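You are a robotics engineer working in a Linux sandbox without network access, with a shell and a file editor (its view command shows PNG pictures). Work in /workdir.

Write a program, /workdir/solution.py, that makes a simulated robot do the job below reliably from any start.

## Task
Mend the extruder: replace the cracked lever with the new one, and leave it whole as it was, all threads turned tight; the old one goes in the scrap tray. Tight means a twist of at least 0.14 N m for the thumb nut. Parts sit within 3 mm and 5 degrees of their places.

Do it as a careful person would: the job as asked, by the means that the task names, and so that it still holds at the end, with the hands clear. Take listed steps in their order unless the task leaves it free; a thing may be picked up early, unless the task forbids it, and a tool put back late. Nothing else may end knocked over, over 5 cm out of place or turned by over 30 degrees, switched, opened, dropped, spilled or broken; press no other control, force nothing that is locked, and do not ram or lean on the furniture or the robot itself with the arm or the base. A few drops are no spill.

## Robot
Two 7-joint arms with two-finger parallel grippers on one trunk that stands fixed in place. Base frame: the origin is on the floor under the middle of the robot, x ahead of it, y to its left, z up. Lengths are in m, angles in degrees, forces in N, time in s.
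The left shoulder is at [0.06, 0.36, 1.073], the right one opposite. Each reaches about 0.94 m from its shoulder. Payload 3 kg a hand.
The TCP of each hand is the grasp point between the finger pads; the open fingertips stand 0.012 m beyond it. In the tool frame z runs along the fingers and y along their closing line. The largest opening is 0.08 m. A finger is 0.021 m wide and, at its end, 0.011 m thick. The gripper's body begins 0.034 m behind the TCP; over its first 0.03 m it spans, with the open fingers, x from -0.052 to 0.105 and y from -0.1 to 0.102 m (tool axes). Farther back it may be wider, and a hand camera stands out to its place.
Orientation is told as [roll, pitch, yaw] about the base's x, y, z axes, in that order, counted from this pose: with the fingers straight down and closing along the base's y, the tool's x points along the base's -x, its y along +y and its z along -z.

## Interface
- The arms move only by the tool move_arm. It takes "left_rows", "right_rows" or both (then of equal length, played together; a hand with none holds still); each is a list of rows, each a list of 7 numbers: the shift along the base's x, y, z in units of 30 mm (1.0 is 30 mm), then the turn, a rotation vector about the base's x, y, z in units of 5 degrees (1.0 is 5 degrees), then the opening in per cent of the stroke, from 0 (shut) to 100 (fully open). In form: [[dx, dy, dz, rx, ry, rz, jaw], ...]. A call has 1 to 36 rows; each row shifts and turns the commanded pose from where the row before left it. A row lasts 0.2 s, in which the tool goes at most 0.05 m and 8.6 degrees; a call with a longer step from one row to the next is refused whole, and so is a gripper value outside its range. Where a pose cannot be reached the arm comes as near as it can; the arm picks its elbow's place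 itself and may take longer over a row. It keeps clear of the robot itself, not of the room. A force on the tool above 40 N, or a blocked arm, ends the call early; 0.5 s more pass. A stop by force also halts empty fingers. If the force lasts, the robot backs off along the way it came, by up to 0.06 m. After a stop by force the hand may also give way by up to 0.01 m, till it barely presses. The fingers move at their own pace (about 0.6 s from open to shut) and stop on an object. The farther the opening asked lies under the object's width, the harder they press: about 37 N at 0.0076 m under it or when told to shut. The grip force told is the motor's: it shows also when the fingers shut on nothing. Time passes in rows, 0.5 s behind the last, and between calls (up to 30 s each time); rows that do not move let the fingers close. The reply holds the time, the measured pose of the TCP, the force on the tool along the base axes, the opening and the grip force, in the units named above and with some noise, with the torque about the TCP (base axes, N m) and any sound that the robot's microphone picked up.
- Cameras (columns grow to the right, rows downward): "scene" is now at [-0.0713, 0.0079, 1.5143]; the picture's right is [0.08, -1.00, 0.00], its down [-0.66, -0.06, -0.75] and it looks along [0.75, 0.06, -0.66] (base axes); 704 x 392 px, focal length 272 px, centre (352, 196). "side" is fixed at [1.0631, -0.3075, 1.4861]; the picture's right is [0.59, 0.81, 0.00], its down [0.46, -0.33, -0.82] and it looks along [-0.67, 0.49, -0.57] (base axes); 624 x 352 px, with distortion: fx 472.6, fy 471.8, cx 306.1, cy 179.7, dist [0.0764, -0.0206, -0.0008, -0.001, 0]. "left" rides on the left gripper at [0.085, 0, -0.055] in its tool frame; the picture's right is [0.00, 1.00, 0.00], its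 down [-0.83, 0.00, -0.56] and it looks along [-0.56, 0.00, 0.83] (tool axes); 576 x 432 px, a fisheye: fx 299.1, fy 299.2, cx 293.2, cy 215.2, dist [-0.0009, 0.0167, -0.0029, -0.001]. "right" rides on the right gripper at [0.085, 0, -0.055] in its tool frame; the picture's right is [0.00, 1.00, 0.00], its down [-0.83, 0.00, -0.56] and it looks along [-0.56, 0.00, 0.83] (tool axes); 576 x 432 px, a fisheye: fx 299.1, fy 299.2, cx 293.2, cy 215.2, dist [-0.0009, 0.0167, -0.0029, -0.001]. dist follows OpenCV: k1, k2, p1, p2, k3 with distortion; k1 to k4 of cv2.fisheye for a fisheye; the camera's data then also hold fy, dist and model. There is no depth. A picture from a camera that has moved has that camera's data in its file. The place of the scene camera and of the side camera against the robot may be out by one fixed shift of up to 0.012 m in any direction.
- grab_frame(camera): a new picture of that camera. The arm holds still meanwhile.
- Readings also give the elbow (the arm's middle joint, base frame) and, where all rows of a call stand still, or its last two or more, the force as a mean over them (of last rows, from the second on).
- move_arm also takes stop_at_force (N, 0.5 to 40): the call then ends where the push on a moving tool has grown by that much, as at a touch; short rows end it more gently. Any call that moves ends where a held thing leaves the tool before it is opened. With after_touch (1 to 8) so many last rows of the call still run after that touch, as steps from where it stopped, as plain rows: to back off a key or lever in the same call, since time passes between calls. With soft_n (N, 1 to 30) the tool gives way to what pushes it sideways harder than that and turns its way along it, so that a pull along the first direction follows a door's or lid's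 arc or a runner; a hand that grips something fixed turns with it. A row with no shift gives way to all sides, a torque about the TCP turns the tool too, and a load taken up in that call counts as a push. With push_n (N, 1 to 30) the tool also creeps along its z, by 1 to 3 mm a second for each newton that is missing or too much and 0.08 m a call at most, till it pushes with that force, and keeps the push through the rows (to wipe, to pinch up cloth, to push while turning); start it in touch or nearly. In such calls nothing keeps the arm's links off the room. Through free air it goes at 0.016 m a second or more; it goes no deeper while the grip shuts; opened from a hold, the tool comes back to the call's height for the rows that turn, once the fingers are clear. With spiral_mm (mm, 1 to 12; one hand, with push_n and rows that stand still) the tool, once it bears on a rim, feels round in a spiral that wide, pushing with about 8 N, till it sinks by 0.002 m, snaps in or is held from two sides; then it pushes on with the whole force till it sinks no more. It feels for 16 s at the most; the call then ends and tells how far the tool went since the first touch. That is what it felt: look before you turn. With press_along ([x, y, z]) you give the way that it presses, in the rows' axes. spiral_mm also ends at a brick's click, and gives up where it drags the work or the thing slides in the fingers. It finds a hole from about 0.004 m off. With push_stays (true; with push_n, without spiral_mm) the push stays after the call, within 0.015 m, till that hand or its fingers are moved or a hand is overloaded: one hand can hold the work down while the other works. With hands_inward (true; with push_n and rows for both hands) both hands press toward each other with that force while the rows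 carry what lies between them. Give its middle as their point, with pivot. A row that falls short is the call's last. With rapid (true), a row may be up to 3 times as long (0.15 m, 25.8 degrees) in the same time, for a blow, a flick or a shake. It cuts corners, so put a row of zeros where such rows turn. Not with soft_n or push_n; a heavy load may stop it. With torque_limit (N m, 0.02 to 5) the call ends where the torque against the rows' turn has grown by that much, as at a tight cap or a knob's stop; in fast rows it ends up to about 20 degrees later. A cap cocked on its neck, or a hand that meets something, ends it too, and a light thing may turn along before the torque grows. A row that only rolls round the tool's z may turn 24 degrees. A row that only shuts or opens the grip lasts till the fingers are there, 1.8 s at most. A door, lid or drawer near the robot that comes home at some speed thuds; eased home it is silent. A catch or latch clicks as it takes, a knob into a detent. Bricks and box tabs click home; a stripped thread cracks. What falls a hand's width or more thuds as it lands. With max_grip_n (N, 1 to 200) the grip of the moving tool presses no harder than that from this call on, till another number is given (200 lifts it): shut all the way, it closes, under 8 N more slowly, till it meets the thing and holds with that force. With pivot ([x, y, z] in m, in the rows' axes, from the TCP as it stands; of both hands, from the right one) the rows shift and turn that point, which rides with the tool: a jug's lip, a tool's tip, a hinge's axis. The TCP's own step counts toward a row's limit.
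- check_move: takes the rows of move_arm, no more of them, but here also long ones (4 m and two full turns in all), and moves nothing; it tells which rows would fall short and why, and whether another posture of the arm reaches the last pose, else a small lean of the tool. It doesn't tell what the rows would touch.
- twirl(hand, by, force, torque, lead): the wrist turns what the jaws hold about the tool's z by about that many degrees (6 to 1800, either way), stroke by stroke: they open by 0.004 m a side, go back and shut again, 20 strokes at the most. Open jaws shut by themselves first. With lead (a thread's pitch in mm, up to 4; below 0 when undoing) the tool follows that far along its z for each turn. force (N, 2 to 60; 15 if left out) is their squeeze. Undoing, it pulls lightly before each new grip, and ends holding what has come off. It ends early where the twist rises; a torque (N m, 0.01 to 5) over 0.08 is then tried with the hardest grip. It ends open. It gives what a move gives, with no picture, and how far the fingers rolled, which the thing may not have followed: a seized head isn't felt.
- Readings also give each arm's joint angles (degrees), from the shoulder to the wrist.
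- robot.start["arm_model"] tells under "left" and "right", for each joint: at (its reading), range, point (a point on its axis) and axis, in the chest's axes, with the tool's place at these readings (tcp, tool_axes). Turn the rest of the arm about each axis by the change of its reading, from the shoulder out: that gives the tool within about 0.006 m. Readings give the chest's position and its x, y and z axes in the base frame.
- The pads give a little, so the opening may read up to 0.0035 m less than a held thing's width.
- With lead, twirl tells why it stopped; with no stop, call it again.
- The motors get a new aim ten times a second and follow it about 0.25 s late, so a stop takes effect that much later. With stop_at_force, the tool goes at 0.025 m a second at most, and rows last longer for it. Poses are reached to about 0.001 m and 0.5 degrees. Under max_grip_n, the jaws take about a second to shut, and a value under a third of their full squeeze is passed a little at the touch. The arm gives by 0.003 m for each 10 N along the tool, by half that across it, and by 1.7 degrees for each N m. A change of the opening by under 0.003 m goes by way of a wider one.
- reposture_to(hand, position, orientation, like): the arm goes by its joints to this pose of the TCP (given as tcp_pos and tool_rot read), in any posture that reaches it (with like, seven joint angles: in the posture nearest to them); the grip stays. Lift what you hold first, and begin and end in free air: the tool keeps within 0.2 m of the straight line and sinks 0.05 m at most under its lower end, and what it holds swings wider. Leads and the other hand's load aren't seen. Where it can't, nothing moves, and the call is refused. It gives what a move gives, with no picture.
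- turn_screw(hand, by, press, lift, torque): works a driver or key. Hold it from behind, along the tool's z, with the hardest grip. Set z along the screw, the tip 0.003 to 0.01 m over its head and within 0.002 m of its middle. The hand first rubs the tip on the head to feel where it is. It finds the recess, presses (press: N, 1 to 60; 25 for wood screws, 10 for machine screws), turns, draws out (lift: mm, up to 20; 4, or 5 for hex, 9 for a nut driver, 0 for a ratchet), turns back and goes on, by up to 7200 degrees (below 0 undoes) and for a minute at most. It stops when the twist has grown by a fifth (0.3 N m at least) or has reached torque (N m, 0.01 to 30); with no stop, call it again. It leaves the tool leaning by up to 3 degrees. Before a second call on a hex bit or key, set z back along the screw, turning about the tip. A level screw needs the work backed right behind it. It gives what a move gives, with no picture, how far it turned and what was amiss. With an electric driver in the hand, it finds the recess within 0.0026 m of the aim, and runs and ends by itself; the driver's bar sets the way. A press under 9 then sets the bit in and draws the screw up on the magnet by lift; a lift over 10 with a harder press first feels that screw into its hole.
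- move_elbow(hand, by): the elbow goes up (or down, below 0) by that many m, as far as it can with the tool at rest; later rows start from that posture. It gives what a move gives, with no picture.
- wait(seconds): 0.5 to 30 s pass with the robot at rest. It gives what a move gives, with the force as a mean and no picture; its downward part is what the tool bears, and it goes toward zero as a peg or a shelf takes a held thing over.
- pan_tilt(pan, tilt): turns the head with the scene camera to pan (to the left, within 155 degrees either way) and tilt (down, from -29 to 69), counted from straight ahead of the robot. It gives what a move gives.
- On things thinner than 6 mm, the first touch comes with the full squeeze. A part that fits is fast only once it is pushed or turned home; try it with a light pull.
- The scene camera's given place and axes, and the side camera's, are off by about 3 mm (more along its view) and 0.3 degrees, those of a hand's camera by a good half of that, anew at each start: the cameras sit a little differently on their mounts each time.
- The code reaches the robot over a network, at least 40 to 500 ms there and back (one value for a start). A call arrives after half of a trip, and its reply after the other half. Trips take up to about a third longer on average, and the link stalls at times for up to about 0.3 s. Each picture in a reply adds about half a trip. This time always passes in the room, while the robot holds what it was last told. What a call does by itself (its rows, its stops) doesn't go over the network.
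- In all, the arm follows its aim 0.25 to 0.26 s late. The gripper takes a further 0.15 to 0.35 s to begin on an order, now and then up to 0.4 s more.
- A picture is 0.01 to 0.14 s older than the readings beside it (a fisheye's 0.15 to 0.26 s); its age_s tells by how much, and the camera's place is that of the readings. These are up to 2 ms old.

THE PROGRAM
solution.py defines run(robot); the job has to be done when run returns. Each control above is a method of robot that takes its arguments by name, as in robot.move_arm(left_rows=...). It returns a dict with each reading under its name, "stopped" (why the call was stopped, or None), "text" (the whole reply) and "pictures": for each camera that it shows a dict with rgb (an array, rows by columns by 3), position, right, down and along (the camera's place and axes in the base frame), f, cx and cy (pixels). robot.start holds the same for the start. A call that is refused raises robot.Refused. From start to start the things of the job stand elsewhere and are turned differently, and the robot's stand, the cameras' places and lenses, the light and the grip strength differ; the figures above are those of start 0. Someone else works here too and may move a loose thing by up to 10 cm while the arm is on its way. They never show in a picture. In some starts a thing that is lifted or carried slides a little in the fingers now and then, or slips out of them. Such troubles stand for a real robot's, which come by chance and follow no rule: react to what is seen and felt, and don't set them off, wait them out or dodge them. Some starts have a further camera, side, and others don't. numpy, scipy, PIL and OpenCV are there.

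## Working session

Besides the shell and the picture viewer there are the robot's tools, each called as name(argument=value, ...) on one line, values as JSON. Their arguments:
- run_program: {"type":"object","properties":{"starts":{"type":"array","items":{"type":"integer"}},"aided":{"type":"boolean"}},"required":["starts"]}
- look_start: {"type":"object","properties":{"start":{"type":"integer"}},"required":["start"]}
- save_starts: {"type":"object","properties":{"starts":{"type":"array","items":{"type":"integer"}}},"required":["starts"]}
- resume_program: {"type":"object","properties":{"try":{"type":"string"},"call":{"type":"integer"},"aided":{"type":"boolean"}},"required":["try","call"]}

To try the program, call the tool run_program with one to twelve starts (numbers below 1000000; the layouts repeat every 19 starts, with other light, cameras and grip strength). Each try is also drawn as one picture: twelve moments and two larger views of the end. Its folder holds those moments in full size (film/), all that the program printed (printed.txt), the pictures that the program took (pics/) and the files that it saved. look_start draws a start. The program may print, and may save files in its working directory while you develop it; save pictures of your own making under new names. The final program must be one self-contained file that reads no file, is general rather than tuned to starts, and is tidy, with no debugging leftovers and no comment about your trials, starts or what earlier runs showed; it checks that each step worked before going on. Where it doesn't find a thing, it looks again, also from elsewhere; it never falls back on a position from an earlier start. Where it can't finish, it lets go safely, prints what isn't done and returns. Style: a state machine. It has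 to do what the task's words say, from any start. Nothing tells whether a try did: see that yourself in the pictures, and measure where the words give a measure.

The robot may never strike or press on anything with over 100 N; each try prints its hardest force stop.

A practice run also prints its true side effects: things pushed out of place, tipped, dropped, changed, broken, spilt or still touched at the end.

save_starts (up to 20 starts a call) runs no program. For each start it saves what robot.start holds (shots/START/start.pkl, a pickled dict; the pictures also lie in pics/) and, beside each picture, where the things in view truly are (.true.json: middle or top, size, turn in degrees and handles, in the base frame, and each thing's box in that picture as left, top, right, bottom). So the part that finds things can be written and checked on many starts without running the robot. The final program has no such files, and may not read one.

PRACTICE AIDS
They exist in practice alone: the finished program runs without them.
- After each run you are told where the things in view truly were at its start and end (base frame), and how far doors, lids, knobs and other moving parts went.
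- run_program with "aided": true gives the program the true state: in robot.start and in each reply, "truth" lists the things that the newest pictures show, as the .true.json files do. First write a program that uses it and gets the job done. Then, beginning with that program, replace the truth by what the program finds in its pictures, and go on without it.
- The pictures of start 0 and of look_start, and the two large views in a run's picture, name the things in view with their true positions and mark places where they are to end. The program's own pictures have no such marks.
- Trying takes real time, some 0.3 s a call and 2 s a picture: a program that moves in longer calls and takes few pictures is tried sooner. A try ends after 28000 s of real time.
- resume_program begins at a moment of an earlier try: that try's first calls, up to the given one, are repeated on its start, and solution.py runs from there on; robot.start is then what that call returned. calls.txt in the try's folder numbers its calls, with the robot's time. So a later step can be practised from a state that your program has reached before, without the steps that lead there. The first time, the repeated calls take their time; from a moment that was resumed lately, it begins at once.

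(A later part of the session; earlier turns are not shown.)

```bash
cd /workdir && ls && ls dev src runs && wc -l src/* && cat src/00_head* src/10_geometry* src/20_shapes*
```

```text
dev
pics
runs
shots
solution.py
src
start0
v
dev:
base.py
base2.py
build.sh
chroma.py
col.py
e1.py
e2.py
e3.py
e4.py
e5.py
e6.py
e7.py
e8.py
ed.py
geo.py
hooks.py
lay.py
lib.py
t1.py
t10.py
t11.py
t12.py
t2.py
t3.py
t4.py
t5.py
t6.py
t7.py
t8.py
t9.py
view.py

runs:
002_start2
003_start2
004_start2
005_start2
006_start0
007_start0
008_start0
009_start0
010_start0
011_start0
012_start15
012_start3
012_start7
013_start0
013_start1
013_start10
013_start11
013_start12
013_start13
013_start17
013_start2
013_start4
013_start6
013_start8
013_start9
014_start5

src:
00_head.py
10_geometry.py
20_shapes.py
30_vision.py
40_arm.py
50_bench.py
60_worker.py
70_job.py
    8 src/00_head.py
   86 src/10_geometry.py
  149 src/20_shapes.py
  333 src/30_vision.py
  157 src/40_arm.py
  253 src/50_bench.py
  385 src/60_worker.py
  244 src/70_job.py
 1615 total
"""Mends the extruder: the cracked lever goes in the scrap tray and the new one takes its place.

The things are found by fitting their shapes to the hand cameras' pictures. A
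state machine undoes the thumb nuts, lifts the cover, swaps the levers, refits
the cover and tightens the nuts. Each step is checked by sight or by feel; one
that did not work is taken up again from what is then seen.
"""

import collections
import enum
import functools
import heapq
import itertools
import math

import cv2
import numpy as np
from scipy.spatial import ConvexHull
from scipy.spatial.transform import Rotation

MM = 0.001
UP = np.array([0.0, 0.0, 1.0])
FINGERS_DOWN = np.diag([-1.0, 1.0, -1.0, 1.0])


# ---------------------------------------------------------------------------
# Poses (4 x 4 matrices; lengths in m, angles in degrees)
# ---------------------------------------------------------------------------

def pose(shift=(0, 0, 0), turn=(0, 0, 0)):
    """The pose with this place and this rotation vector."""
    result = np.eye(4)
    result[:3, :3] = cv2.Rodrigues(np.radians(np.array(turn, float)))[0]
    result[:3, 3] = shift
    return result


def flat(x, y, z, yaw=0.0):
    return pose((x, y, z), (0, 0, yaw))


def inverse(frame):
    result = np.eye(4)
    result[:3, :3] = frame[:3, :3].T
    result[:3, 3] = -frame[:3, :3].T @ frame[:3, 3]
    return result


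def apply(frame, points):
    return np.asarray(points, float) @ frame[:3, :3].T + frame[:3, 3]


def raised(frame, height):
    return flat(0, 0, height) @ frame


def unit(vectors):
    return vectors / np.maximum(np.linalg.norm(vectors, axis=-1, keepdims=True), 1e-12)


def wrap(angle):
    return (angle + 180) % 360 - 180


def yaw_of(frame):
    return math.degrees(math.atan2(frame[1, 0], frame[0, 0]))


def lean_of(frame):
    return math.degrees(math.acos(np.clip(frame[2, 2], -1, 1)))


def turn_between(start, end):
    """The rotation vector, in base axes, that turns one pose into the other."""
    return Rotation.from_matrix(end[:3, :3] @ start[:3, :3].T).as_rotvec(degrees=True)


def apart(first, second):
    """The level distance between two poses."""
    return float(np.linalg.norm(first[:2, 3] - second[:2, 3]))


def angle_between(start, end):
    return float(np.linalg.norm(turn_between(start, end)))


def about(point, turn):
    """The motion that turns things about a point."""
    return flat(*point) @ pose(turn=turn) @ flat(*-np.asarray(point))


def ramp(value, low, high):
    return np.clip((value - low) / (high - low), 0, 1)


# ---------------------------------------------------------------------------
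# Shapes: every thing is a few upright convex prisms (measures in mm)
# ---------------------------------------------------------------------------

def disc(x, y, radius, corners=24):
    angle = np.arange(corners) * 2 * np.pi / corners
    return np.stack([x + radius * np.cos(angle), y + radius * np.sin(angle)], 1)


def box(x0, x1, y0, y1, radius=0.0):
    """Points whose hull is a rectangle with rounded corners."""
    return np.vstack([disc(x, y, radius, 16) for x in (x0 + radius, x1 - radius) for y in (y0 + radius, y1 - radius)])


class Solid:
    """One convex piece. Only pieces with a colour are fitted to pictures."""

    colour = None

    def __init__(self, corners):
        self.corners = np.array(corners, float) * MM
        planes = np.unique(ConvexHull(self.corners).equations.round(6), axis=0)
        self.normals, self.offsets = planes[:, :3], -planes[:, 3]

    def entry(self, eye, rays):
        """How far each ray goes before it enters the piece."""
        slope = rays @ self.normals.T
        slope[slope == 0] = 1e-12
        length = (self.offsets - self.normals @ eye) / slope
        near = np.where(slope < 0, length, 0).max(1)
        far = np.where(slope > 0, length, np.inf).min(1)
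        return np.where(near < far, near, np.inf)

    def distance(self, points):
        """A lower bound of each point's distance, below zero inside."""
        return (points @ self.normals.T - self.offsets).max(1)


class Prism(Solid):
    """An upright piece, with round holes that are given by middle and radius."""

    def __init__(self, outline, z0, z1, colour=None, holes=()):
        outline = np.array(outline, float)
        outline = outline[cv2.convexHull(outline.astype(np.float32), returnPoints=False)[:, 0]]
        super().__init__([(x, y, z) for x, y in outline for z in (z0, z1)])
        self.outline, self.z0, self.z1 = outline * MM, z0 * MM, z1 * MM
        self.colour, self.holes = colour, np.array(holes, float).reshape(-1, 3) * MM
        self.edges = self._sample_edges()

    def _sample_edges(self):
        """Points on the edges, each with the normals of its two faces."""
        samples, sides = [], np.roll(self.outline, -1, 0) - self.outline
        walls = unit(np.c_[sides[:, 1], -sides[:, 0], np.zeros(len(sides))])
        count = max(1, round((self.z1 - self.z0) / (2 * MM)))
        heights = self.z0 + (np.arange(count) + 0.5) / count * (self.z1 - self.z0)
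        for index, (corner, side) in enumerate(zip(self.outline, sides)):
            count = max(1, round(np.linalg.norm(side) / (2 * MM)))
            for share in (np.arange(count) + 0.5) / count:
                x, y = corner + share * side
                samples.append(((x, y, self.z1), UP, walls[index]))
                samples.append(((x, y, self.z0), -UP, walls[index]))
            samples += [((*corner, z), walls[index - 1], walls[index]) for z in heights]
        return np.array(samples).transpose(1, 0, 2)

    def shifted(self, x, y, z):
        return Prism(self.outline / MM + (x, y), self.z0 / MM + z, self.z1 / MM + z,
                     self.colour, self.holes / MM + (x, y, 0))

    def rims(self, z):
        """Points round the holes at this height, with the ways into the holes."""
        ring = np.c_[disc(0, 0, 1, 16), np.zeros(16)]
        points = [(x, y, z) + radius * ring for x, y, radius in self.holes]
        return np.reshape(points, (-1, 3)), np.tile(-ring, (len(self.holes), 1))


def corners_of(shape):
    return np.vstack([piece.corners for piece in shape])


def middle_of(shape):
    corners = corners_of(shape)
    return (corners.min(0) + corners.max(0)) / 2


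def lying(shape, roll):
    """The place of a shape that rests on a level plane, rolled about its x, over the origin."""
    turned = pose(turn=(roll, 0, 0))
    corners = apply(turned, corners_of(shape))
    x, y, _ = apply(turned, middle_of(shape))
    return flat(-x, -y, -corners[:, 2].min()) @ turned


# The extruder's origin lies on the bench, under the middle of the cover.
STUDS = ((-30, -16), (30, -16))
PIVOT = (-20, 15)
NUT_SEATS = [(*stud, 73) for stud in STUDS]
COVER_SEAT = (0, 0, 67)
LEVER_SEAT = (*PIVOT, 54)

FRAME = [
    Prism(box(-55, 55, -45, 45, 5), 0, 6),
    Prism(box(-30, 30, -26, 26), 6, 48),
    Prism(box(-40, 40, -28, 28, 6), 48.3, 54, "green"),
    Prism(box(-37, -10, -2.5, 5.5), 54, 64, "green"),
    Prism(box(-45, -37, -2.5, 5.5), 55, 63),
    Prism(disc(0, -4, 6), 54, 66),
    Prism(box(17, 26, -8, 8), 54, 65),
    Prism(disc(21.5, 23.5, 2, 8), 54, 66),
    Prism(disc(*PIVOT, 2.5, 8), 54, 66),
    *[Prism(disc(*stud, 5.8), 54, 67, "green") for stud in STUDS],
    *[Prism(disc(*stud, 2.3, 8), 67, 78) for stud in STUDS],
]
COVER = [
    Prism(box(-40, 40, -28, 28, 6), 0, 6, "green", [(0, -4, 7), *[(*stud, 3) for stud in STUDS]]),
    Prism(box(-17.8, 17.8, 8.2, 19.8), 6, 16.8, "green"),
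]
NUT = [Prism(disc(0, 0, 9.85, 10), 0, 12, "grey", [(0, 0, 2.5)])]
TRAY = [Prism(box(-59.5, 59.5, -37.4, 37.4, 9.2), 4.4, 20.8, "red"), Prism(box(-50, 50, -28, 28), 0, 4)]
TRAY_HALF, TRAY_FLOOR = np.array([60, 37.5]) * MM, 4 * MM
TRAY_WALLS = [Prism(box(*side), 0, 22) for side in (
    (-60, -56, -37, 37), (56, 60, -37, 37), (-60, 60, -37.5, -33.5), (-60, 60, 33.5, 37.5))]


def lever_shape(colour):
    """Hub with its bore, bar and idler bearing; the origin is on the bore's axis."""
    return [Prism(disc(0, 0, 7.3), 0, 12, colour, [(0, 0, 3.1)]),
            Prism([*disc(78, 0, 5.45), (4, 5.45), (4, -5.45)], 0, 12, colour),
            Prism(disc(21, -5.3, 6.3), 3, 9, "grey")]


OLD_LEVER, NEW_LEVER = lever_shape("yellow"), lever_shape("orange")
EXTRUDER = FRAME + [piece.shifted(*seat) for shape, seat in (
    (COVER, COVER_SEAT), (OLD_LEVER, LEVER_SEAT), (NUT, NUT_SEATS[0]), (NUT, NUT_SEATS[1])) for piece in shape]

# The hand, in the tool's axes: its body, its camera and the wrist.
HAND_BODY = [
    Solid([(side * x, y, z) for side in (1, -1) for x, y, z in (
        (33, -98, -34), (33, 98, -34), (44, -75, -42), (45, 0, -42),
        *[(x, y, z) for z in (-53, -120) for x, y in ((30, -107), (51, -78), (53, 10), (45, 75), (30, 104))])]),
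    Prism(box(50, 106, -22, 22), -120, -36),
    Prism(disc(0, 0, 70, 8), -300, -100),
]


@functools.lru_cache(maxsize=None)
def finger_shape(gap_mm):
    profile = ((0, 12), (0, -9), (8, -34), (27, -34), (27, -22), (13.5, 12))
    return [Solid([(x, side * (gap_mm / 2 + y), z) for x in (-10.5, 10.5) for y, z in profile]) for side in (1, -1)]
```

```bash
cd /workdir && cat src/30_vision*
```

```text
# ---------------------------------------------------------------------------
# Pictures
# ---------------------------------------------------------------------------

class Picture:
    """One picture with its camera and the share of each colour at each pixel."""

    def __init__(self, data, arm=None):
        self.data, self.arm = data, arm
        self.rgb = data["rgb"].astype(np.float32)
        self.told = np.eye(4)
        self.told[:3] = np.c_[data["right"], data["down"], data["along"], data["position"]]
        self.told[:3, :3] = Rotation.from_matrix(self.told[:3, :3]).as_matrix()
        self.valid = np.ones(self.rgb.shape[:2], np.float32)
        if arm:
            self.tool, self.fingers = arm.tool, finger_shape(round(arm.gap / MM))
            self.valid = self._clear_of_hand()
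        self.share = self._colours()

    @property
    def camera(self):
        return self.told @ self.arm.mount if self.arm else self.told

    def _clear_of_hand(self):
        rows, columns = np.indices(self.rgb.shape[:2])
        across, down = columns - self.data["cx"], rows - self.data["cy"]
        in_lens = np.hypot(across, down) < 305
        above_body = rows < 410 - 0.00075 * across ** 2
        return (in_lens & above_body).astype(np.float32)

    def _colours(self):
        """Colours are told against that of the wooden bench."""
        level = np.log(cv2.GaussianBlur(self.rgb, (0, 0), 0.7) + 8)
        red, blue = level[..., 0] - level[..., 1], level[..., 2] - level[..., 1]
        wood = np.array([0.1, -0.27])
        if self.arm:
            wood += np.median(red[422:, 250:330]), np.median(blue[422:, 250:330])
        for width in (0.2, 0.14):
            near = (np.hypot(red - wood[0], blue - wood[1]) < width) & (level[..., 1] > 4.7) & (self.valid > 0)
            if near.mean() > 0.02:
                wood = np.array([np.median(red[near]), np.median(blue[near])])
        red, blue = (red - wood[0]).astype(np.float32), (blue - wood[1]).astype(np.float32)
        self.chroma = red, blue
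        return {
            "green": ramp(-red, 0.2, 0.36) * ramp(-blue, -0.12, 0.02),
            "orange": ramp(red, 0.14, 0.24) * ramp(-blue, 0.03, 0.15) * ramp(-red, -0.75, -0.6),
            "yellow": ramp(-blue, 0.3, 0.48) * ramp(-np.abs(red), -0.24, -0.14),
            "red": ramp(red, 0.3, 0.48) * ramp(blue, -0.1, 0.03),
            "grey": ramp(blue, 0.06, 0.16) * ramp(-np.abs(red + 0.08), -0.2, -0.12),
            "wood": ramp(-np.abs(red - 0.02), -0.18, -0.12) * ramp(-np.abs(blue + 0.06), -0.24, -0.18),
        }

    def pixels(self, rays):
        """Where rays, given in the camera's axes, fall in the picture."""
        data = self.data
        x, y, z = np.moveaxis(rays, -1, 0)
        k = data.get("dist")
        if data.get("model") == "fisheye":
            radius = np.hypot(x, y) + 1e-12
            angle = np.minimum(np.arctan2(radius, z), 1.4)
            square = angle * angle
            scale = angle * (1 + square * (k[0] + square * (k[1] + square * (k[2] + square * k[3])))) / radius
        else:
            scale = 1 / np.maximum(z, 1e-6)
        return np.stack([data["cx"] + data["f"] * x * scale, data["cy"] + data.get("fy", data["f"]) * y * scale], -1)

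    def sample(self, layer, rays):
        """A layer of the picture along a two-dimensional array of rays."""
        spots = np.clip(self.pixels(rays), -9, 9999).astype(np.float32)
        return cv2.remap(layer, spots[..., 0], spots[..., 1], cv2.INTER_LINEAR)

    def first_hits(self, rays, scene):
        """For rays in the camera's axes: the first piece that each meets, or None."""
        if self.arm:
            scene = scene + [(self.fingers, self.tool)]
        pieces, lengths = [None], [np.full(len(rays), 99.0)]
        for shape, place in scene:
            camera = inverse(place) @ self.camera
            local = rays @ camera[:3, :3].T
            pieces += shape
            lengths += [piece.entry(camera[:3, 3], local) for piece in shape]
        return pieces, np.argmin(lengths, 0)


# ---------------------------------------------------------------------------
# Fitting shapes to the edges in pictures
# ---------------------------------------------------------------------------

PIXEL = 1 / 299.0
EDGE_WEIGHT = 0.5
EDGE_BIAS = 0.15
Edges = collections.namedtuple("Edges", "points planes worth wanted")


def visible_edges(picture, shape, place, scene):
    """Outline and hole points of a shape that the picture should show.

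    Yields the piece, whether they are a hole's, the points, their rays and the
    ways across the edge, out of the piece (both in the camera's axes).
    """
    view = inverse(picture.camera) @ place
    eye = inverse(view)[:3, 3]
    groups = []
    for piece in shape:
        if piece.colour:
            points, first, second = piece.edges
            facing = [((eye - points) * face).sum(1) > 0 for face in (first, second)]
            on_end = facing[0] & (first[:, 2] != 0)
            shown = on_end if piece.colour == "grey" and on_end.any() else facing[0] != facing[1]
            outward = np.where(on_end[:, None], second, first + second)
            groups.append((piece, False, points[shown], np.cross(first, second)[shown], outward[shown]))
            if len(piece.holes) and on_end.any():
                points, inward = piece.rims(points[on_end][0, 2])
                groups.append((piece, True, points, np.cross(UP, inward), inward))
    for piece, is_hole, points, along, outward in groups:
        rays = unit(points - eye)
        across = unit(np.cross(along, rays))
        across *= np.sign((across * outward).sum(1, keepdims=True))
        rays, across = rays @ view[:3, :3].T, across @ view[:3, :3].T
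        probes = rays + np.array([-2.5, -0.7, 0.7, 3.5])[:, None, None] * PIXEL * across
        pieces, hits = picture.first_hits(probes.reshape(-1, 3), scene)
        hits = hits.reshape(4, -1)
        alike = np.array([bool(other) and other.colour == piece.colour for other in pieces])[hits]
        own = np.array([other is piece for other in pieces])[hits]
        if is_hole:
            keep = own.all(0)
        elif piece.colour == "grey":
            keep = own[:2].all(0)
        else:
            keep = own[1] & alike[0] & ~alike[2:].any(0)
        if keep.any():
            keep &= picture.sample(picture.valid, probes).min(0) > 0.99
        if keep.any():
            yield piece, is_hole, points[keep], rays[keep], across[keep]


def measure_edges(picture, shape, place, scene, reach):
    """Looks for each visible edge within `reach` pixels of where it should be.

    Gives the points that were found, for each the normal of the plane of sight
    in which it was seen and its worth, and the worth of all that were looked
    for. Small features are worth nearly as much as long outlines.
    """
    found, planes, worth, wanted = [np.zeros((0, 3))], [np.zeros((0, 3))], [], 0.0
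    steps = np.arange(-2 * reach - 6, 2 * reach + 7) / 2
    middle = slice(6, -6)
    for piece, is_hole, points, rays, across in visible_edges(picture, shape, place, scene):
        line = rays[:, None] + steps[:, None] * PIXEL * across[:, None]
        colour = picture.sample(picture.rgb, line)
        slope = np.linalg.norm(np.roll(colour, 1, 1) - np.roll(colour, -1, 1), axis=2)
        share = picture.sample(picture.share[piece.colour], line)
        light = colour.sum(2) + 30

        def inside(values):
            return (values[:, 1:-11] + values[:, 2:-10] + values[:, 3:-9]) / 3

        def outside(values):
            return (values[:, 9:-3] + values[:, 10:-2] + values[:, 11:-1]) / 3

        likely = inside(share) - outside(share)
        if is_hole or piece.colour == "grey":
            darker = ramp(1 - outside(light) / inside(light), 0.05, 0.3)
            likely = np.maximum(likely, darker * (1 if is_hole else inside(share)))
        peak = (slope[:, middle] >= slope[:, 5:-7]) & (slope[:, middle] > slope[:, 7:-5])
        score = peak * likely * np.sqrt(slope[:, middle]) / (1 + (steps[middle] / (reach + 1)) ** 2)
        best, row = score.argmax(1), np.arange(len(points))
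        good = (likely[row, best] > 0.4) & (slope[row, best + 6] > 8) & peak[row, best]
        before, top, after = (slope[row, best + 6 + k] for k in (-1, 0, 1))
        shift = steps[best + 6] + 0.25 * (after - before) / np.maximum(2 * top - before - after, 1e-6)
        found.append(points[good])
        planes.append(unit(across - (shift * PIXEL)[:, None] * rays)[good])
        worth += [1 / (len(points) + 15)] * good.sum()
        wanted += len(points) / (len(points) + 15)
    return Edges(np.vstack(found), np.vstack(planes), np.array(worth), wanted)


def misses(view, edges):
    """By how many pixels the points, seen under this view, miss their edges."""
    return (unit(apply(view, edges.points)) * edges.planes).sum(1) / PIXEL


def agreement(seen, errors):
    """From 0 to 1: how well the edges that were looked for are where they should be."""
    worth = np.concatenate([edges.worth for edges in seen])
    return float((worth / (1 + (errors / 1.3) ** 4)).sum() / max(sum(edges.wanted for edges in seen), 0.8))


def settle_values(residuals, values, softness):
    """Robust least squares; the values are scaled so that each has a prior of 0 +- 1."""
    for _ in range(5):
        base = residuals(values)
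        slopes = np.array([(residuals(values + 1e-4 * step) - base) / 1e-4 for step in np.eye(len(values))])
        weighted = slopes * (EDGE_WEIGHT / (1 + (base / softness) ** 2))
        values = values - np.linalg.solve(weighted @ slopes.T + np.eye(len(values)), weighted @ base + values)
    return values


def fit(pictures, shape, guess, scene, spread, axes=None, reaches=(8, 4, 2, 2)):
    """Moves a shape onto its edges in the pictures.

    `spread` tells how far off the guess may be: three shifts in mm and three
    turns in degrees, along and about `axes`. Gives the place and the share of
    its edges that were found there.
    """
    if axes is None:
        axes = flat(*apply(guess, middle_of(shape)))
    scale = np.array(spread, float) * ([MM] * 3 + [1] * 3)
    local, cameras = inverse(axes) @ guess, [inverse(picture.camera) for picture in pictures]

    def place_for(values):
        return axes @ pose(*(values[:6] * scale).reshape(2, 3)) @ local

    def residuals(values):
        place = place_for(values)
        errors = [misses(camera @ place, edges) for camera, edges in zip(cameras, seen)]
        return np.concatenate(errors) + values[6] * EDGE_BIAS

    values = np.zeros(7)
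    for reach in reaches:
        place = place_for(values)
        seen = [measure_edges(picture, shape, place, scene + [(shape, place)], reach) for picture in pictures]
        values = settle_values(residuals, values, max(0.5, reach / 4))
    return place_for(values), agreement(seen, residuals(values))


def calibrate(arm, pictures, shape, guess, spread):
    """Finds how the arm's camera sits on its mount from several views of a level shape.

    `spread` is that of the shape's guessed place, in mm. Gives its place and
    the share of its edges that were found there.
    """
    def mount_and_place(values):
        mount = pose(values[:3] * 2 * MM, values[3:6] * 0.3)
        return mount, guess @ flat(*values[6:9] * spread * MM, values[9] * spread * 0.6)

    def residuals(values):
        mount, place = mount_and_place(values)
        errors = [misses(inverse(picture.told @ mount) @ place, edges) for picture, edges in zip(pictures, seen)]
        return np.concatenate(errors) + values[10] * EDGE_BIAS

    values = np.zeros(11)
    arm.mount, place = mount_and_place(values)
    for reach in (12, 8, 4, 2, 2):
        seen = [measure_edges(picture, shape, place, [(shape, place)], reach) for picture in pictures]
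        values = settle_values(residuals, values, max(0.5, reach / 4))
        arm.mount, place = mount_and_place(values)
    return place, agreement(seen, residuals(values))


# ---------------------------------------------------------------------------
# Finding things that lie anywhere
# ---------------------------------------------------------------------------

class Sheet:
    """A level square of cells onto which pictures and shapes are thrown."""

    def __init__(self, middle, half, cell):
        self.cell, self.count = cell, 2 * round(half / cell) + 1
        self.corner = np.array(middle, float) - np.array([1, 1, 0]) * (self.count // 2) * cell

    def point(self, column, row):
        return self.corner + np.stack([column, row, np.zeros_like(row)], -1) * self.cell

    def cells(self, points):
        return (np.asarray(points)[..., :2] - self.corner[:2]) / self.cell

    def throw(self, picture, layer):
        rows, columns = np.indices((self.count, self.count))
        return picture.sample(layer * picture.valid, apply(inverse(picture.camera), self.point(columns, rows)))

    def sketch(self, eye, scene, colour=None):
        """Where the things show this colour (or show at all) when seen from the eye."""
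        canvas = np.zeros((self.count, self.count), np.uint8)
        pieces = [(apply(place, piece.corners), piece) for shape, place in scene for piece in shape]
        for corners, piece in sorted(pieces, key=lambda entry: entry[0][:, 2].max()):
            stretch = (eye[2] - self.corner[2]) / np.maximum(eye[2] - corners[:, 2:], 0.005)
            outline = np.round(self.cells(eye + (corners - eye) * stretch) * 8).astype(np.int32)
            cv2.fillConvexPoly(canvas, cv2.convexHull(outline), int(colour in (None, piece.colour)), shift=3)
        return canvas.astype(np.float32)

    def hidden(self, picture, scene):
        """The cells that known things or the fingers hide in this picture."""
        if picture.arm:
            scene = scene + [(picture.fingers, picture.tool)]
        return cv2.dilate(self.sketch(picture.camera[:3, 3], scene), np.ones((3, 3)))


def patches(picture, colour, sheet, area, scene, factor):
    """The middles of the patches of a colour whose area is within a factor of this one, the likeliest first."""
    seen = sheet.throw(picture, picture.share[colour]) * (1 - sheet.hidden(picture, scene))
    mask = cv2.morphologyEx((seen > 0.5).astype(np.uint8), cv2.MORPH_OPEN, np.ones((3, 3)))
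    mask = cv2.morphologyEx(mask, cv2.MORPH_CLOSE, np.ones((3, 3)))
    _, _, stats, middles = cv2.connectedComponentsWithStats(mask)
    misfit = np.abs(np.log(stats[1:, cv2.CC_STAT_AREA] * sheet.cell ** 2 / area))
    return [sheet.point(*middles[1 + index]) for index in np.argsort(misfit) if misfit[index] < math.log(factor)]


def likely_places(picture, colour, shape, posture, patch, floor, yaws, scene, count):
    """The places on the floor near a patch at which a shape in this posture best matches the colour."""
    radius = np.abs(apply(posture, corners_of([piece for piece in shape if piece.colour]))[:, :2]).max()
    inner, outer = (Sheet(patch, radius * share + 0.012, 0.001) for share in (1.4, 2.1))
    shown = outer.throw(picture, np.ones_like(picture.valid)) * (1 - outer.hidden(picture, scene))
    evidence = (2 * outer.throw(picture, picture.share[colour]) - 1) * shown
    found = []
    for yaw in yaws:
        place = flat(patch[0], patch[1], floor, yaw)
        drawn = inner.sketch(picture.camera[:3, 3], [(shape, place @ posture)], colour)
        scores = cv2.matchTemplate(evidence, drawn - 0.5 * (cv2.dilate(drawn, np.ones((7, 7))) - drawn), cv2.TM_CCORR)
        _, score, _, cell = cv2.minMaxLoc(scores)
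        shift = (np.array(cell) - (outer.count - inner.count) / 2) * outer.cell
        found.append((score, flat(*shift, 0) @ place))
    best = []
    for _, place in sorted(found, key=lambda entry: -entry[0]):
        if len(best) < count and all(abs(wrap(yaw_of(place) - yaw_of(other))) > 15 for other in best):
            best.append(place)
    return [place @ posture for place in best]


def extruder_in(picture):
    """The likeliest place of the closed extruder in a picture and its quality, on a bench of unknown height."""
    found = [(None, 0.0)]
    eye = picture.camera[:3, 3]
    for depth in np.geomspace(0.17, 0.5, 10):
        sheet = Sheet(eye - depth * UP, 1.8 * depth, 0.003)
        for patch in patches(picture, "green", sheet, 4700e-6, [], 1.3)[:2]:
            for guess in likely_places(picture, "green", EXTRUDER, np.eye(4), patch, patch[2] - 0.07,
                                       range(0, 360, 10), [], 1):
                for half_turn in (0, 180):
                    found.append(fit([picture], EXTRUDER, guess @ flat(0, 0, 0, half_turn), [],
                                     (20, 20, 20, 0, 0, 8), reaches=(4, 3, 2)))
    return max(found, key=lambda entry: entry[1])
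```

```bash
cd /workdir && cat src/40_arm* src/50_bench*
```

```text
# ---------------------------------------------------------------------------
# Arms
# ---------------------------------------------------------------------------

STROKE = 0.08
ROW_SHIFT, ROW_TURN, MOST_ROWS = 0.03, 5.0, 36
STEEPEST_TURN, STEEPEST_ROLL = 8.2, 23.5
WRIST_MIDDLE, WRIST_SPAN = -57.0, 147.0
WRIST_BEHIND, WRIST_ASIDE, WRIST_REACH = 0.207, 0.088, 0.705


class Setback(Exception):
    """A step did not work out."""


def lean_and_yaw(tool):
    """Splits a tool's orientation into a yaw with the fingers down and the lean that follows it."""
    axis = np.cross(-UP, tool[:3, 2])
    lean = unit(axis) * math.degrees(math.atan2(np.linalg.norm(axis), -tool[2, 2]))
    return lean, yaw_of(pose(turn=-lean) @ tool @ FINGERS_DOWN)


class Arm:
    """One arm with its gripper and its camera."""

    def __init__(self, robot, side):
        self.robot, self.side, self.reply = robot, side, robot.start
        self.sense = 1 if side == "left" else -1
        model = robot.start["arm_model"][side]
        self.shoulder = np.dot(model["point"][1], robot.start["chest axes"]) + robot.start["chest position"]
        self.wrist_range = model["range"][6]
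        self.opening = STROKE
        self.mount, self.calibrated = np.eye(4), False

    def reading(self, name):
        return np.array(self.reply[f"{self.side}_{name}"], float)

    @property
    def tool(self):
        turn = Rotation.from_euler("xyz", self.reading("tool_rot"), degrees=True).as_rotvec(degrees=True)
        return pose(self.reading("tcp_pos"), turn) @ FINGERS_DOWN

    @property
    def gap(self):
        return float(self.reading("finger_gap"))

    @property
    def wrist(self):
        return float(self.reading("joint angles")[6])

    def posture(self, tools):
        """For tool poses: the last joint's angle with the elbow up, and how far the arm is stretched."""
        along, ahead = tools[..., :3, 2], -tools[..., :3, 0]
        flange = tools[..., :3, 3] - WRIST_BEHIND * along - self.shoulder
        forearm = unit(flange * (1, 1, 0)) - 0.3 * UP
        radial = unit(forearm - (forearm * along).sum(-1, keepdims=True) * along)
        angle = np.degrees(np.arctan2((np.cross(ahead, radial) * along).sum(-1), (radial * ahead).sum(-1)))
        wrist = WRIST_MIDDLE + wrap(self.sense * angle - WRIST_MIDDLE)
        return wrist, np.linalg.norm(flange - WRIST_ASIDE * radial, axis=-1)

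    def strain(self, tools):
        """How awkward tool poses are for this arm; infinite where it can't take them."""
        wrist, reach = self.posture(tools)
        wound = np.abs(wrist - WRIST_MIDDLE)
        cost = 0.5 * ramp(reach, 0.55, WRIST_REACH) + 2 * ramp(reach, 0.68, WRIST_REACH)
        cost = cost + 0.2 * wound / WRIST_SPAN + 2 * ramp(wound, WRIST_SPAN - 25, WRIST_SPAN)
        return np.where((reach < WRIST_REACH) & (wound < WRIST_SPAN) & (tools[..., 2, 2] < -0.6), cost, np.inf)

    def within_reach(self, tool):
        """The tool pose, drawn towards the shoulder if the arm is too short for it."""
        excess = max(0, self.posture(tool)[1] - WRIST_REACH)
        return flat(*1.1 * excess * unit((self.shoulder - tool[:3, 3]) * (1, 1, 0))) @ tool

    def room(self, way):
        """How far the wrist can turn anticlockwise (way 1) or clockwise (way -1), seen from above."""
        low, high = self.wrist_range
        return high - 16 - self.wrist if way * self.sense > 0 else self.wrist - low - 20

    def play(self, poses, **options):
        """Moves by the steps from each pose to the next. True if something stopped the arm."""
        jaw = 100 * self.opening / STROKE
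        rows = [np.r_[(end - start)[:3, 3] / ROW_SHIFT, turn_between(start, end) / ROW_TURN, jaw].tolist()
                for start, end in zip(poses, poses[1:])]
        for first in range(0, len(rows), MOST_ROWS):
            self.reply = self.robot.move_arm(**{f"{self.side}_rows": rows[first:first + MOST_ROWS]}, **options)
            if self.reply["stopped"]:
                return True
        return False

    def path_to(self, target, step):
        """A straight path that turns the way for which the wrist has room."""
        start = self.tool
        (lean, yaw), (end_lean, end_yaw) = lean_and_yaw(start), lean_and_yaw(target)
        wrist, end_wrist = self.posture(start)[0], self.posture(target)[0]
        swing = wrap(end_yaw - yaw)
        if abs(wrap(end_wrist - wrist)) > 20:
            unwinding = self.sense * (end_wrist - self.wrist)
            swing = unwinding + wrap(swing - unwinding)
        shift = (target - start)[:3, 3]
        turn = abs(swing) + np.linalg.norm(end_lean - lean)
        count = max(1, math.ceil(np.linalg.norm(shift) / step), math.ceil(turn / STEEPEST_TURN))
        return [pose(start[:3, 3] + share * shift, lean + share * (end_lean - lean))
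                @ flat(0, 0, 0, yaw + share * swing) @ FINGERS_DOWN for share in np.linspace(0, 1, count + 1)]

    def go(self, target, step=0.04, **options):
        """Goes to a pose through free air."""
        for _ in range(2):
            if self.play(self.path_to(target, step), **options):
                raise Setback(self.reply["stopped"])
            if np.linalg.norm((self.tool - target)[:3, 3]) < 5 * MM and angle_between(self.tool, target) < 2:
                return
        raise Setback(f"the {self.side} arm did not arrive")

    def shift(self, vector, step=0.01, rest=0, **options):
        """Shifts the tool and stands still for `rest` rows. True if something stopped it."""
        count = max(1, math.ceil(np.linalg.norm(vector) / step))
        shares = np.r_[np.linspace(0, 1, count + 1), np.ones(rest)]
        return self.play([flat(*share * np.asarray(vector)) for share in shares], **options)

    def roll(self, angle, step=STEEPEST_ROLL, axis=None, rest=0, **options):
        """Turns about the upright through the TCP or another point. True if something stopped it."""
        start = self.tool
        axis = start[:3, 3] if axis is None else axis
        shares = np.r_[np.linspace(0, 1, max(1, math.ceil(abs(angle) / step)) + 1), np.ones(rest)]
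        return self.play([about(axis, share * angle * UP) @ start for share in shares], **options)

    def align(self, point, over, within):
        """Brings a point that rides with the tool right over a point of the room."""
        for _ in range(4):
            error = (over - apply(self.tool, point)) * (1, 1, 0)
            if np.linalg.norm(error) < within:
                return
            self.shift(error, rest=1)

    def set_fingers(self, opening, squeeze=200):
        self.opening = opening
        self.shift(np.zeros(3), max_grip_n=squeeze)

    def pull(self, height):
        """Rises a little and tells how hard something holds the tool back."""
        self.shift(height * UP, rest=3)
        return -float(self.reading("mean force")[2])

    def look(self):
        self.reply = self.robot.wait(seconds=0.5)
        return Picture(self.robot.grab_frame(camera=self.side)["pictures"][self.side], self)

    def raise_elbow(self):
        """Frees the wrist's range again if the elbow has sunk to the side."""
        if abs(wrap(self.wrist - self.posture(self.tool)[0])) > 16:
            self.reply = self.robot.move_elbow(hand=self.side, by=0.1)

    def park(self):
        self.raise_elbow()
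        self.go(flat(*self.shoulder + (0.33, 0.04 * self.sense, 0.18)) @ FINGERS_DOWN)


# ---------------------------------------------------------------------------
# What is known of the bench
# ---------------------------------------------------------------------------

# A handle is a place to grip, in the part's axes and in mm: its middle, the closing
# line, the width along it, and how far below the middle the fingertips may go.
Handle = collections.namedtuple("Handle", "point across width depth cost")
X, Y = np.eye(3)[:2]

NUT_HANDLES = [Handle((0, 0, 6), (math.sin(turn), math.cos(turn), 0), 19.5, 4, 0) for turn in np.arange(5) * np.pi / 5]
COVER_HANDLES = [Handle((0, 14, 11.4), Y, 11.6, 3.4, 0), Handle((0, 14, 11.4), X, 35.6, 3.4, 4)]
LEVER_HANDLES = [Handle((along, 0, 6), across, width, 5, cost)
                 for along, cost in ((72.5, 0), (78, 0.6), (60, 0.3), (49, 0.3), (39, 0.3))
                 for across, width in ((Y, 10.9), (UP, 12))]
LEVER_HANDLES += [Handle((21, -3.1, 6), Y, 17, 5, 2), Handle((0, 0, 6), Y, 14.6, 5, 3)]


class Part:
    """A loose thing: it rests somewhere, sits in its seat or is in a hand."""

    def __init__(self, name, shape, colour, area, handles=(), rolls=(0,), period=360, key=(0, 0, 0), entry=0):
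        self.name, self.shape, self.colour, self.area = name, shape, colour, area * MM ** 2
        self.handles, self.rolls, self.period = handles, rolls, period
        self.key, self.entry = np.array(key) * MM, entry * MM
        self.middle = middle_of(shape)
        self.radius = np.linalg.norm((corners_of(shape) - self.middle)[:, :2], axis=1).max()
        self.rest = self.seat = self.arm = self.held = self.width = None
        self.lost, self.turned, self.tight = True, 0.0, False

    @property
    def place(self):
        return self.arm.tool @ self.held if self.arm else self.rest

    @property
    def centre(self):
        return apply(self.place, self.middle)

    def lies_at(self, place, seat=None):
        self.rest, self.seat, self.arm, self.lost = place, seat, None, False


class Bench:
    """The extruder, the loose things and the bare wood between them."""

    def __init__(self, extruder):
        self.nuts = [Part("thumb nut", NUT, "grey", 340, NUT_HANDLES, period=36, entry=5.5) for _ in STUDS]
        self.cover = Part("cover", COVER, "green", 4900, COVER_HANDLES, key=(0, STUDS[0][1], 0), entry=11.5)
        self.old_lever, self.new_lever = (
            Part(name, shape, shape[0].colour, 1200, LEVER_HANDLES, rolls=(0, 180, -90), entry=13)
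            for name, shape in (("cracked lever", OLD_LEVER), ("new lever", NEW_LEVER)))
        self.tray = Part("scrap tray", TRAY, "red", 10000, period=180)
        self.parts = [*self.nuts, self.cover, self.old_lever, self.new_lever, self.tray]
        for part, seat in zip(self.parts, (*NUT_SEATS, COVER_SEAT, LEVER_SEAT)):
            part.seat = seat
        self.put_extruder(extruder)
        self.map = Sheet(extruder[:3, 3], 0.3, 0.004)
        self.seen, self.bare = np.zeros((2, self.map.count, self.map.count))

    def put_extruder(self, place):
        self.extruder, self.level = place, place[2, 3]
        for part in self.parts:
            if part.seat:
                part.lies_at(self.seat_place(part.seat), part.seat)

    def seat_place(self, seat):
        return self.extruder @ flat(*np.array(seat) * MM)

    def in_seat(self, seat):
        return next((part for part in self.parts if part.seat == seat), None)

    def scene(self, *without):
        return [(FRAME, self.extruder)] + [(TRAY_WALLS if part is self.tray else part.shape, part.place)
                                           for part in self.parts if not part.lost and part not in without]

    def solid_points(self, *without):
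        """Points on the edges of all that a hand could run into."""
        return np.vstack([apply(place, piece.edges[0]) for shape, place in self.scene(*without) for piece in shape])

    def floor_at(self, point):
        in_tray = not self.tray.lost and (np.abs(apply(inverse(self.tray.place), point)[:2]) < TRAY_HALF).all()
        return self.level + TRAY_FLOOR * in_tray

    def candidates(self, part, picture):
        """The places at which a picture may show a part, with their qualities."""
        scene, found = self.scene(part), []
        sheet = Sheet((*picture.camera[:2, 3], self.level + 1.5 * part.middle[2]), 0.4, 0.002)
        yaws = np.linspace(0, part.period, max(4, part.period // 10), endpoint=False)
        for patch, roll in itertools.product(patches(picture, part.colour, sheet, part.area, scene, 3)[:5], part.rolls):
            floor = self.level if part is self.tray else self.floor_at(patch)
            for guess in likely_places(picture, part.colour, part.shape, lying(part.shape, roll), patch, floor, yaws, scene, 2):
                found.append(fit([picture], part.shape, guess, scene, (5, 5, 0.3, 0, 0, 8), reaches=(5, 3, 2)))
        return sorted(found, key=lambda entry: -entry[1])

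    def note_wood(self, picture):
        rows, columns = np.indices(self.seen.shape)
        steep = unit(picture.camera[:3, 3] - self.map.point(columns, rows))[..., 2] > 0.5
        shown = steep * (1 - self.map.hidden(picture, self.scene()))
        self.seen += shown * self.map.throw(picture, np.ones_like(picture.valid))
        self.bare += shown * self.map.throw(picture, picture.share["wood"])

    def rule_out(self, point):
        cv2.circle(self.bare, np.round(self.map.cells(point)).astype(int).tolist(), 6, 0, -1)

    def free_places(self, part, arms):
        """Places on bare wood where these arms may set a part down upright, with their costs."""
        taken = cv2.blur((self.bare < 0.7 * np.maximum(self.seen, 0.5)).astype(np.float32), (3, 3)) > 0.45
        taken[[0, -1]] = taken[:, [0, -1]] = True
        for shape, place in self.scene(part):
            outline = self.map.cells(apply(place, corners_of(shape)))
            taken |= cv2.fillConvexPoly(np.zeros_like(self.seen), cv2.convexHull(outline.round().astype(np.int32)), 1) > 0
        room = cv2.distanceTransform((~taken).astype(np.uint8), cv2.DIST_L2, 5) * self.map.cell - part.radius
        rows, columns = np.indices(room.shape)[:, ::4, ::4].reshape(2, -1)
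        spots, room = self.map.point(columns, rows), room[rows, columns]
        away = np.linalg.norm((spots - self.extruder[:3, 3])[:, :2], axis=1)
        stretch = np.min([np.linalg.norm((spots - arm.shoulder)[:, :2], axis=1) for arm in arms], 0)
        costs = 10 * away + 4 * ramp(-room, -0.045, -0.008) + 5 * ramp(stretch, 0.7, 0.86)
        best = [index for index in np.argsort(costs) if room[index] > 0.008 and away[index] > 0.1]
        posture = lying(part.shape, 0)
        return [(costs[index], flat(*spots[index, :2], self.level, yaw) @ posture)
                for index in best[:40] for yaw in range(0, 360, 30)]

    def places_in_tray(self):
        """Places for the cracked lever on the tray's floor, with their costs."""
        lever = self.old_lever
        roll = min(lever.rolls, key=lambda roll: -(lever.place[2, :3] @ pose(turn=(roll, 0, 0))[2, :3]))
        posture = lying(lever.shape[1:2], roll)
        posture[:3, 3] += 3.7 * MM * posture[:3, 0]
        return [(abs(turn) / 15, self.tray.place @ flat(0, aside * MM, TRAY_FLOOR, turn) @ half_turn @ posture)
                for half_turn in (np.eye(4), flat(0, 0, 0, 180))
                for turn, aside in ((0, 0), (-12, 7), (-12, -7), (12, 7), (12, -7), (-24, 10), (-24, -10), (24, 10), (24, -10))]

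    def in_tray(self, part):
        if part.arm or part.lost or self.tray.lost:
            return False
        corners = apply(inverse(self.tray.place) @ part.place, corners_of(part.shape))
        return bool((np.abs(corners[:, :2]) < TRAY_HALF).all())


# ---------------------------------------------------------------------------
# Choosing an arm, a grip and a place
# ---------------------------------------------------------------------------

HOVER, TRAVEL_HEIGHT = 0.028, 0.125
FINGERTIP = np.array([(x, y, 12) for x in (-10.5, 10.5) for y in (-1, 1)]) * MM

RELEASE = 6 * MM

# The hand may pitch about its closing line. Closing may also roll a lever a little or swing it round.
PITCHES = (0, 8, -8, 15, -15, 22, -22, 30, -30, 38)
ASKEW = tuple(itertools.product((0, 10, -10, 20, -20), (0, 15, -15, 30, -30)))

# `tool` is the tool's pose in the part's axes as it closes, `held` the part's in the tool's once it has.
Grip = collections.namedtuple("Grip", "cost tool held width opening")
Move = collections.namedtuple("Move", "arm grip place")


def grips_of(part, up, askew):
    """The ways to take a part in whose axes this way is up."""
    grips, up = [], unit(np.array(up))
    for handle, side in itertools.product(part.handles, (1, -1)):
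        across, point = side * np.array(handle.across), np.array(handle.point) * MM
        if abs(across @ up) > 0.4:
            continue
        along = unit(across * (across @ up) - up)
        square = np.eye(4)
        square[:3] = np.c_[np.cross(across, along), across, along, point]
        for pitch, (skew, swing) in itertools.product(PITCHES, ASKEW if askew else ASKEW[:1]):
            pitched = square @ pose(turn=(0, pitch, 0))
            closing = about(point, skew * square[:3, 0] + swing * up) @ pitched
            opening = handle.width + 11 + abs(skew) / 3 + abs(swing) / 2
            rise = up @ closing[:3, :3]
            lowest = (FINGERTIP * (1, opening / 2 + 13.5, 1) @ rise).min()
            backed = flat(0, 0, (lowest + handle.depth * MM) / -rise[2])
            camera_at_tail = part.handles is LEVER_HANDLES and square[0, 0] > 0
            cost = handle.cost + 0.8 * (abs(pitch) / 15) ** 1.2 + abs(skew) / 2 + abs(swing) / 10 + 0.5 * camera_at_tail
            grips.append(Grip(cost, closing @ backed, inverse(pitched @ backed), handle.width * MM, opening * MM))
    return grips


class Planner:
    """Plans the moves of one part on the bench as it is now."""

    def __init__(self, bench, part, arms):
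        """`arms` tells what it costs to use each arm."""
        self.bench, self.part, self.arms = bench, part, arms
        self.solid = bench.solid_points(part)

    def is_clear(self, shape, place, margin, lowest):
        points = apply(inverse(place), self.solid)
        return (apply(place, corners_of(shape))[:, 2].min() > self.bench.level + lowest
                and all(piece.distance(points).min() > margin for piece in shape))

    def hand_is_clear(self, tool, opening):
        return (self.is_clear(HAND_BODY, tool, 4 * MM, 6 * MM)
                and self.is_clear(finger_shape(round(opening / MM)), tool, 0.5 * MM, -3 * MM))

    def can_take(self, place, grip):
        swung = place @ grip.tool @ grip.held
        return self.hand_is_clear(place @ grip.tool, grip.opening) and (
            np.allclose(swung, place) or self.is_clear(self.part.shape, swung, 3 * MM, -np.inf))

    def strain(self, arm, tools):
        """The strain at tool poses or above them, at the height of travel."""
        above = tools.copy()
        above[..., 2, 3] = np.maximum(above[..., 2, 3], self.bench.level + TRAVEL_HEIGHT)
        return arm.strain(above)

    def holds(self, start):
        """The arms and grips that could take the part at the start, with their costs; None is where it is now."""
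        part = self.part
        if start is None and part.arm:
            return [(0, part.arm, Grip(0, None, part.held, part.width, None))]
        askew = start is None and part.handles is LEVER_HANDLES
        start = part.place if start is None else start
        grips, holds = grips_of(part, tuple(start[2, :3].round(2)), askew), []
        for arm, cost in self.arms.items() if grips else ():
            strains = self.strain(arm, start @ np.array([grip.tool for grip in grips]))
            holds += [(cost + grip.cost + strain, arm, grip) for grip, strain in zip(grips, strains) if strain < np.inf]
        return sorted(holds, key=lambda hold: hold[0])

    def moves(self, goals, start=None, most_lean=50):
        """The moves to any of the goals with their costs, the cheapest first."""
        places, extras = np.array([place for _, place in goals]), np.array([cost for cost, _ in goals])
        taken_at, waiting, order = self.part.place if start is None else start, [], itertools.count()
        for cost, arm, grip in self.holds(start) + [(np.inf, None, None)] if goals else ():
            while waiting and waiting[0][0] <= cost + extras.min():
                total, _, move = heapq.heappop(waiting)
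                if self.hand_is_clear(move.place @ inverse(move.grip.held), move.grip.width + RELEASE):
                    yield total, move
            if arm and (grip.tool is None or self.can_take(taken_at, grip)):
                tools = places @ inverse(grip.held)
                totals = cost + extras + self.strain(arm, tools)
                for index in np.nonzero((totals < np.inf) & (-tools[:, 2, 2] > math.cos(math.radians(most_lean))))[0]:
                    heapq.heappush(waiting, (totals[index], next(order), Move(arm, grip, places[index])))

    def direct(self, goals, start=None, most_lean=50):
        return next(self.moves(goals, start, most_lean), (np.inf, None))

    def stopover(self, goals, most_lean=50):
        """The best move to a free place from which the part can go on to a goal, with the cost of both."""
        best, tried = (np.inf, None), set()
        arms = [self.part.arm] if self.part.arm else self.arms
        for total, move in self.moves(self.bench.free_places(self.part, arms)):
            if total >= best[0] or len(tried) >= (40 if best[1] else 200):
                break
            if move.place.tobytes() not in tried:
                tried.add(move.place.tobytes())
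                total += self.direct(goals, move.place, most_lean)[0]
                best = min(best, (total, move), key=lambda entry: entry[0])
        return best
```

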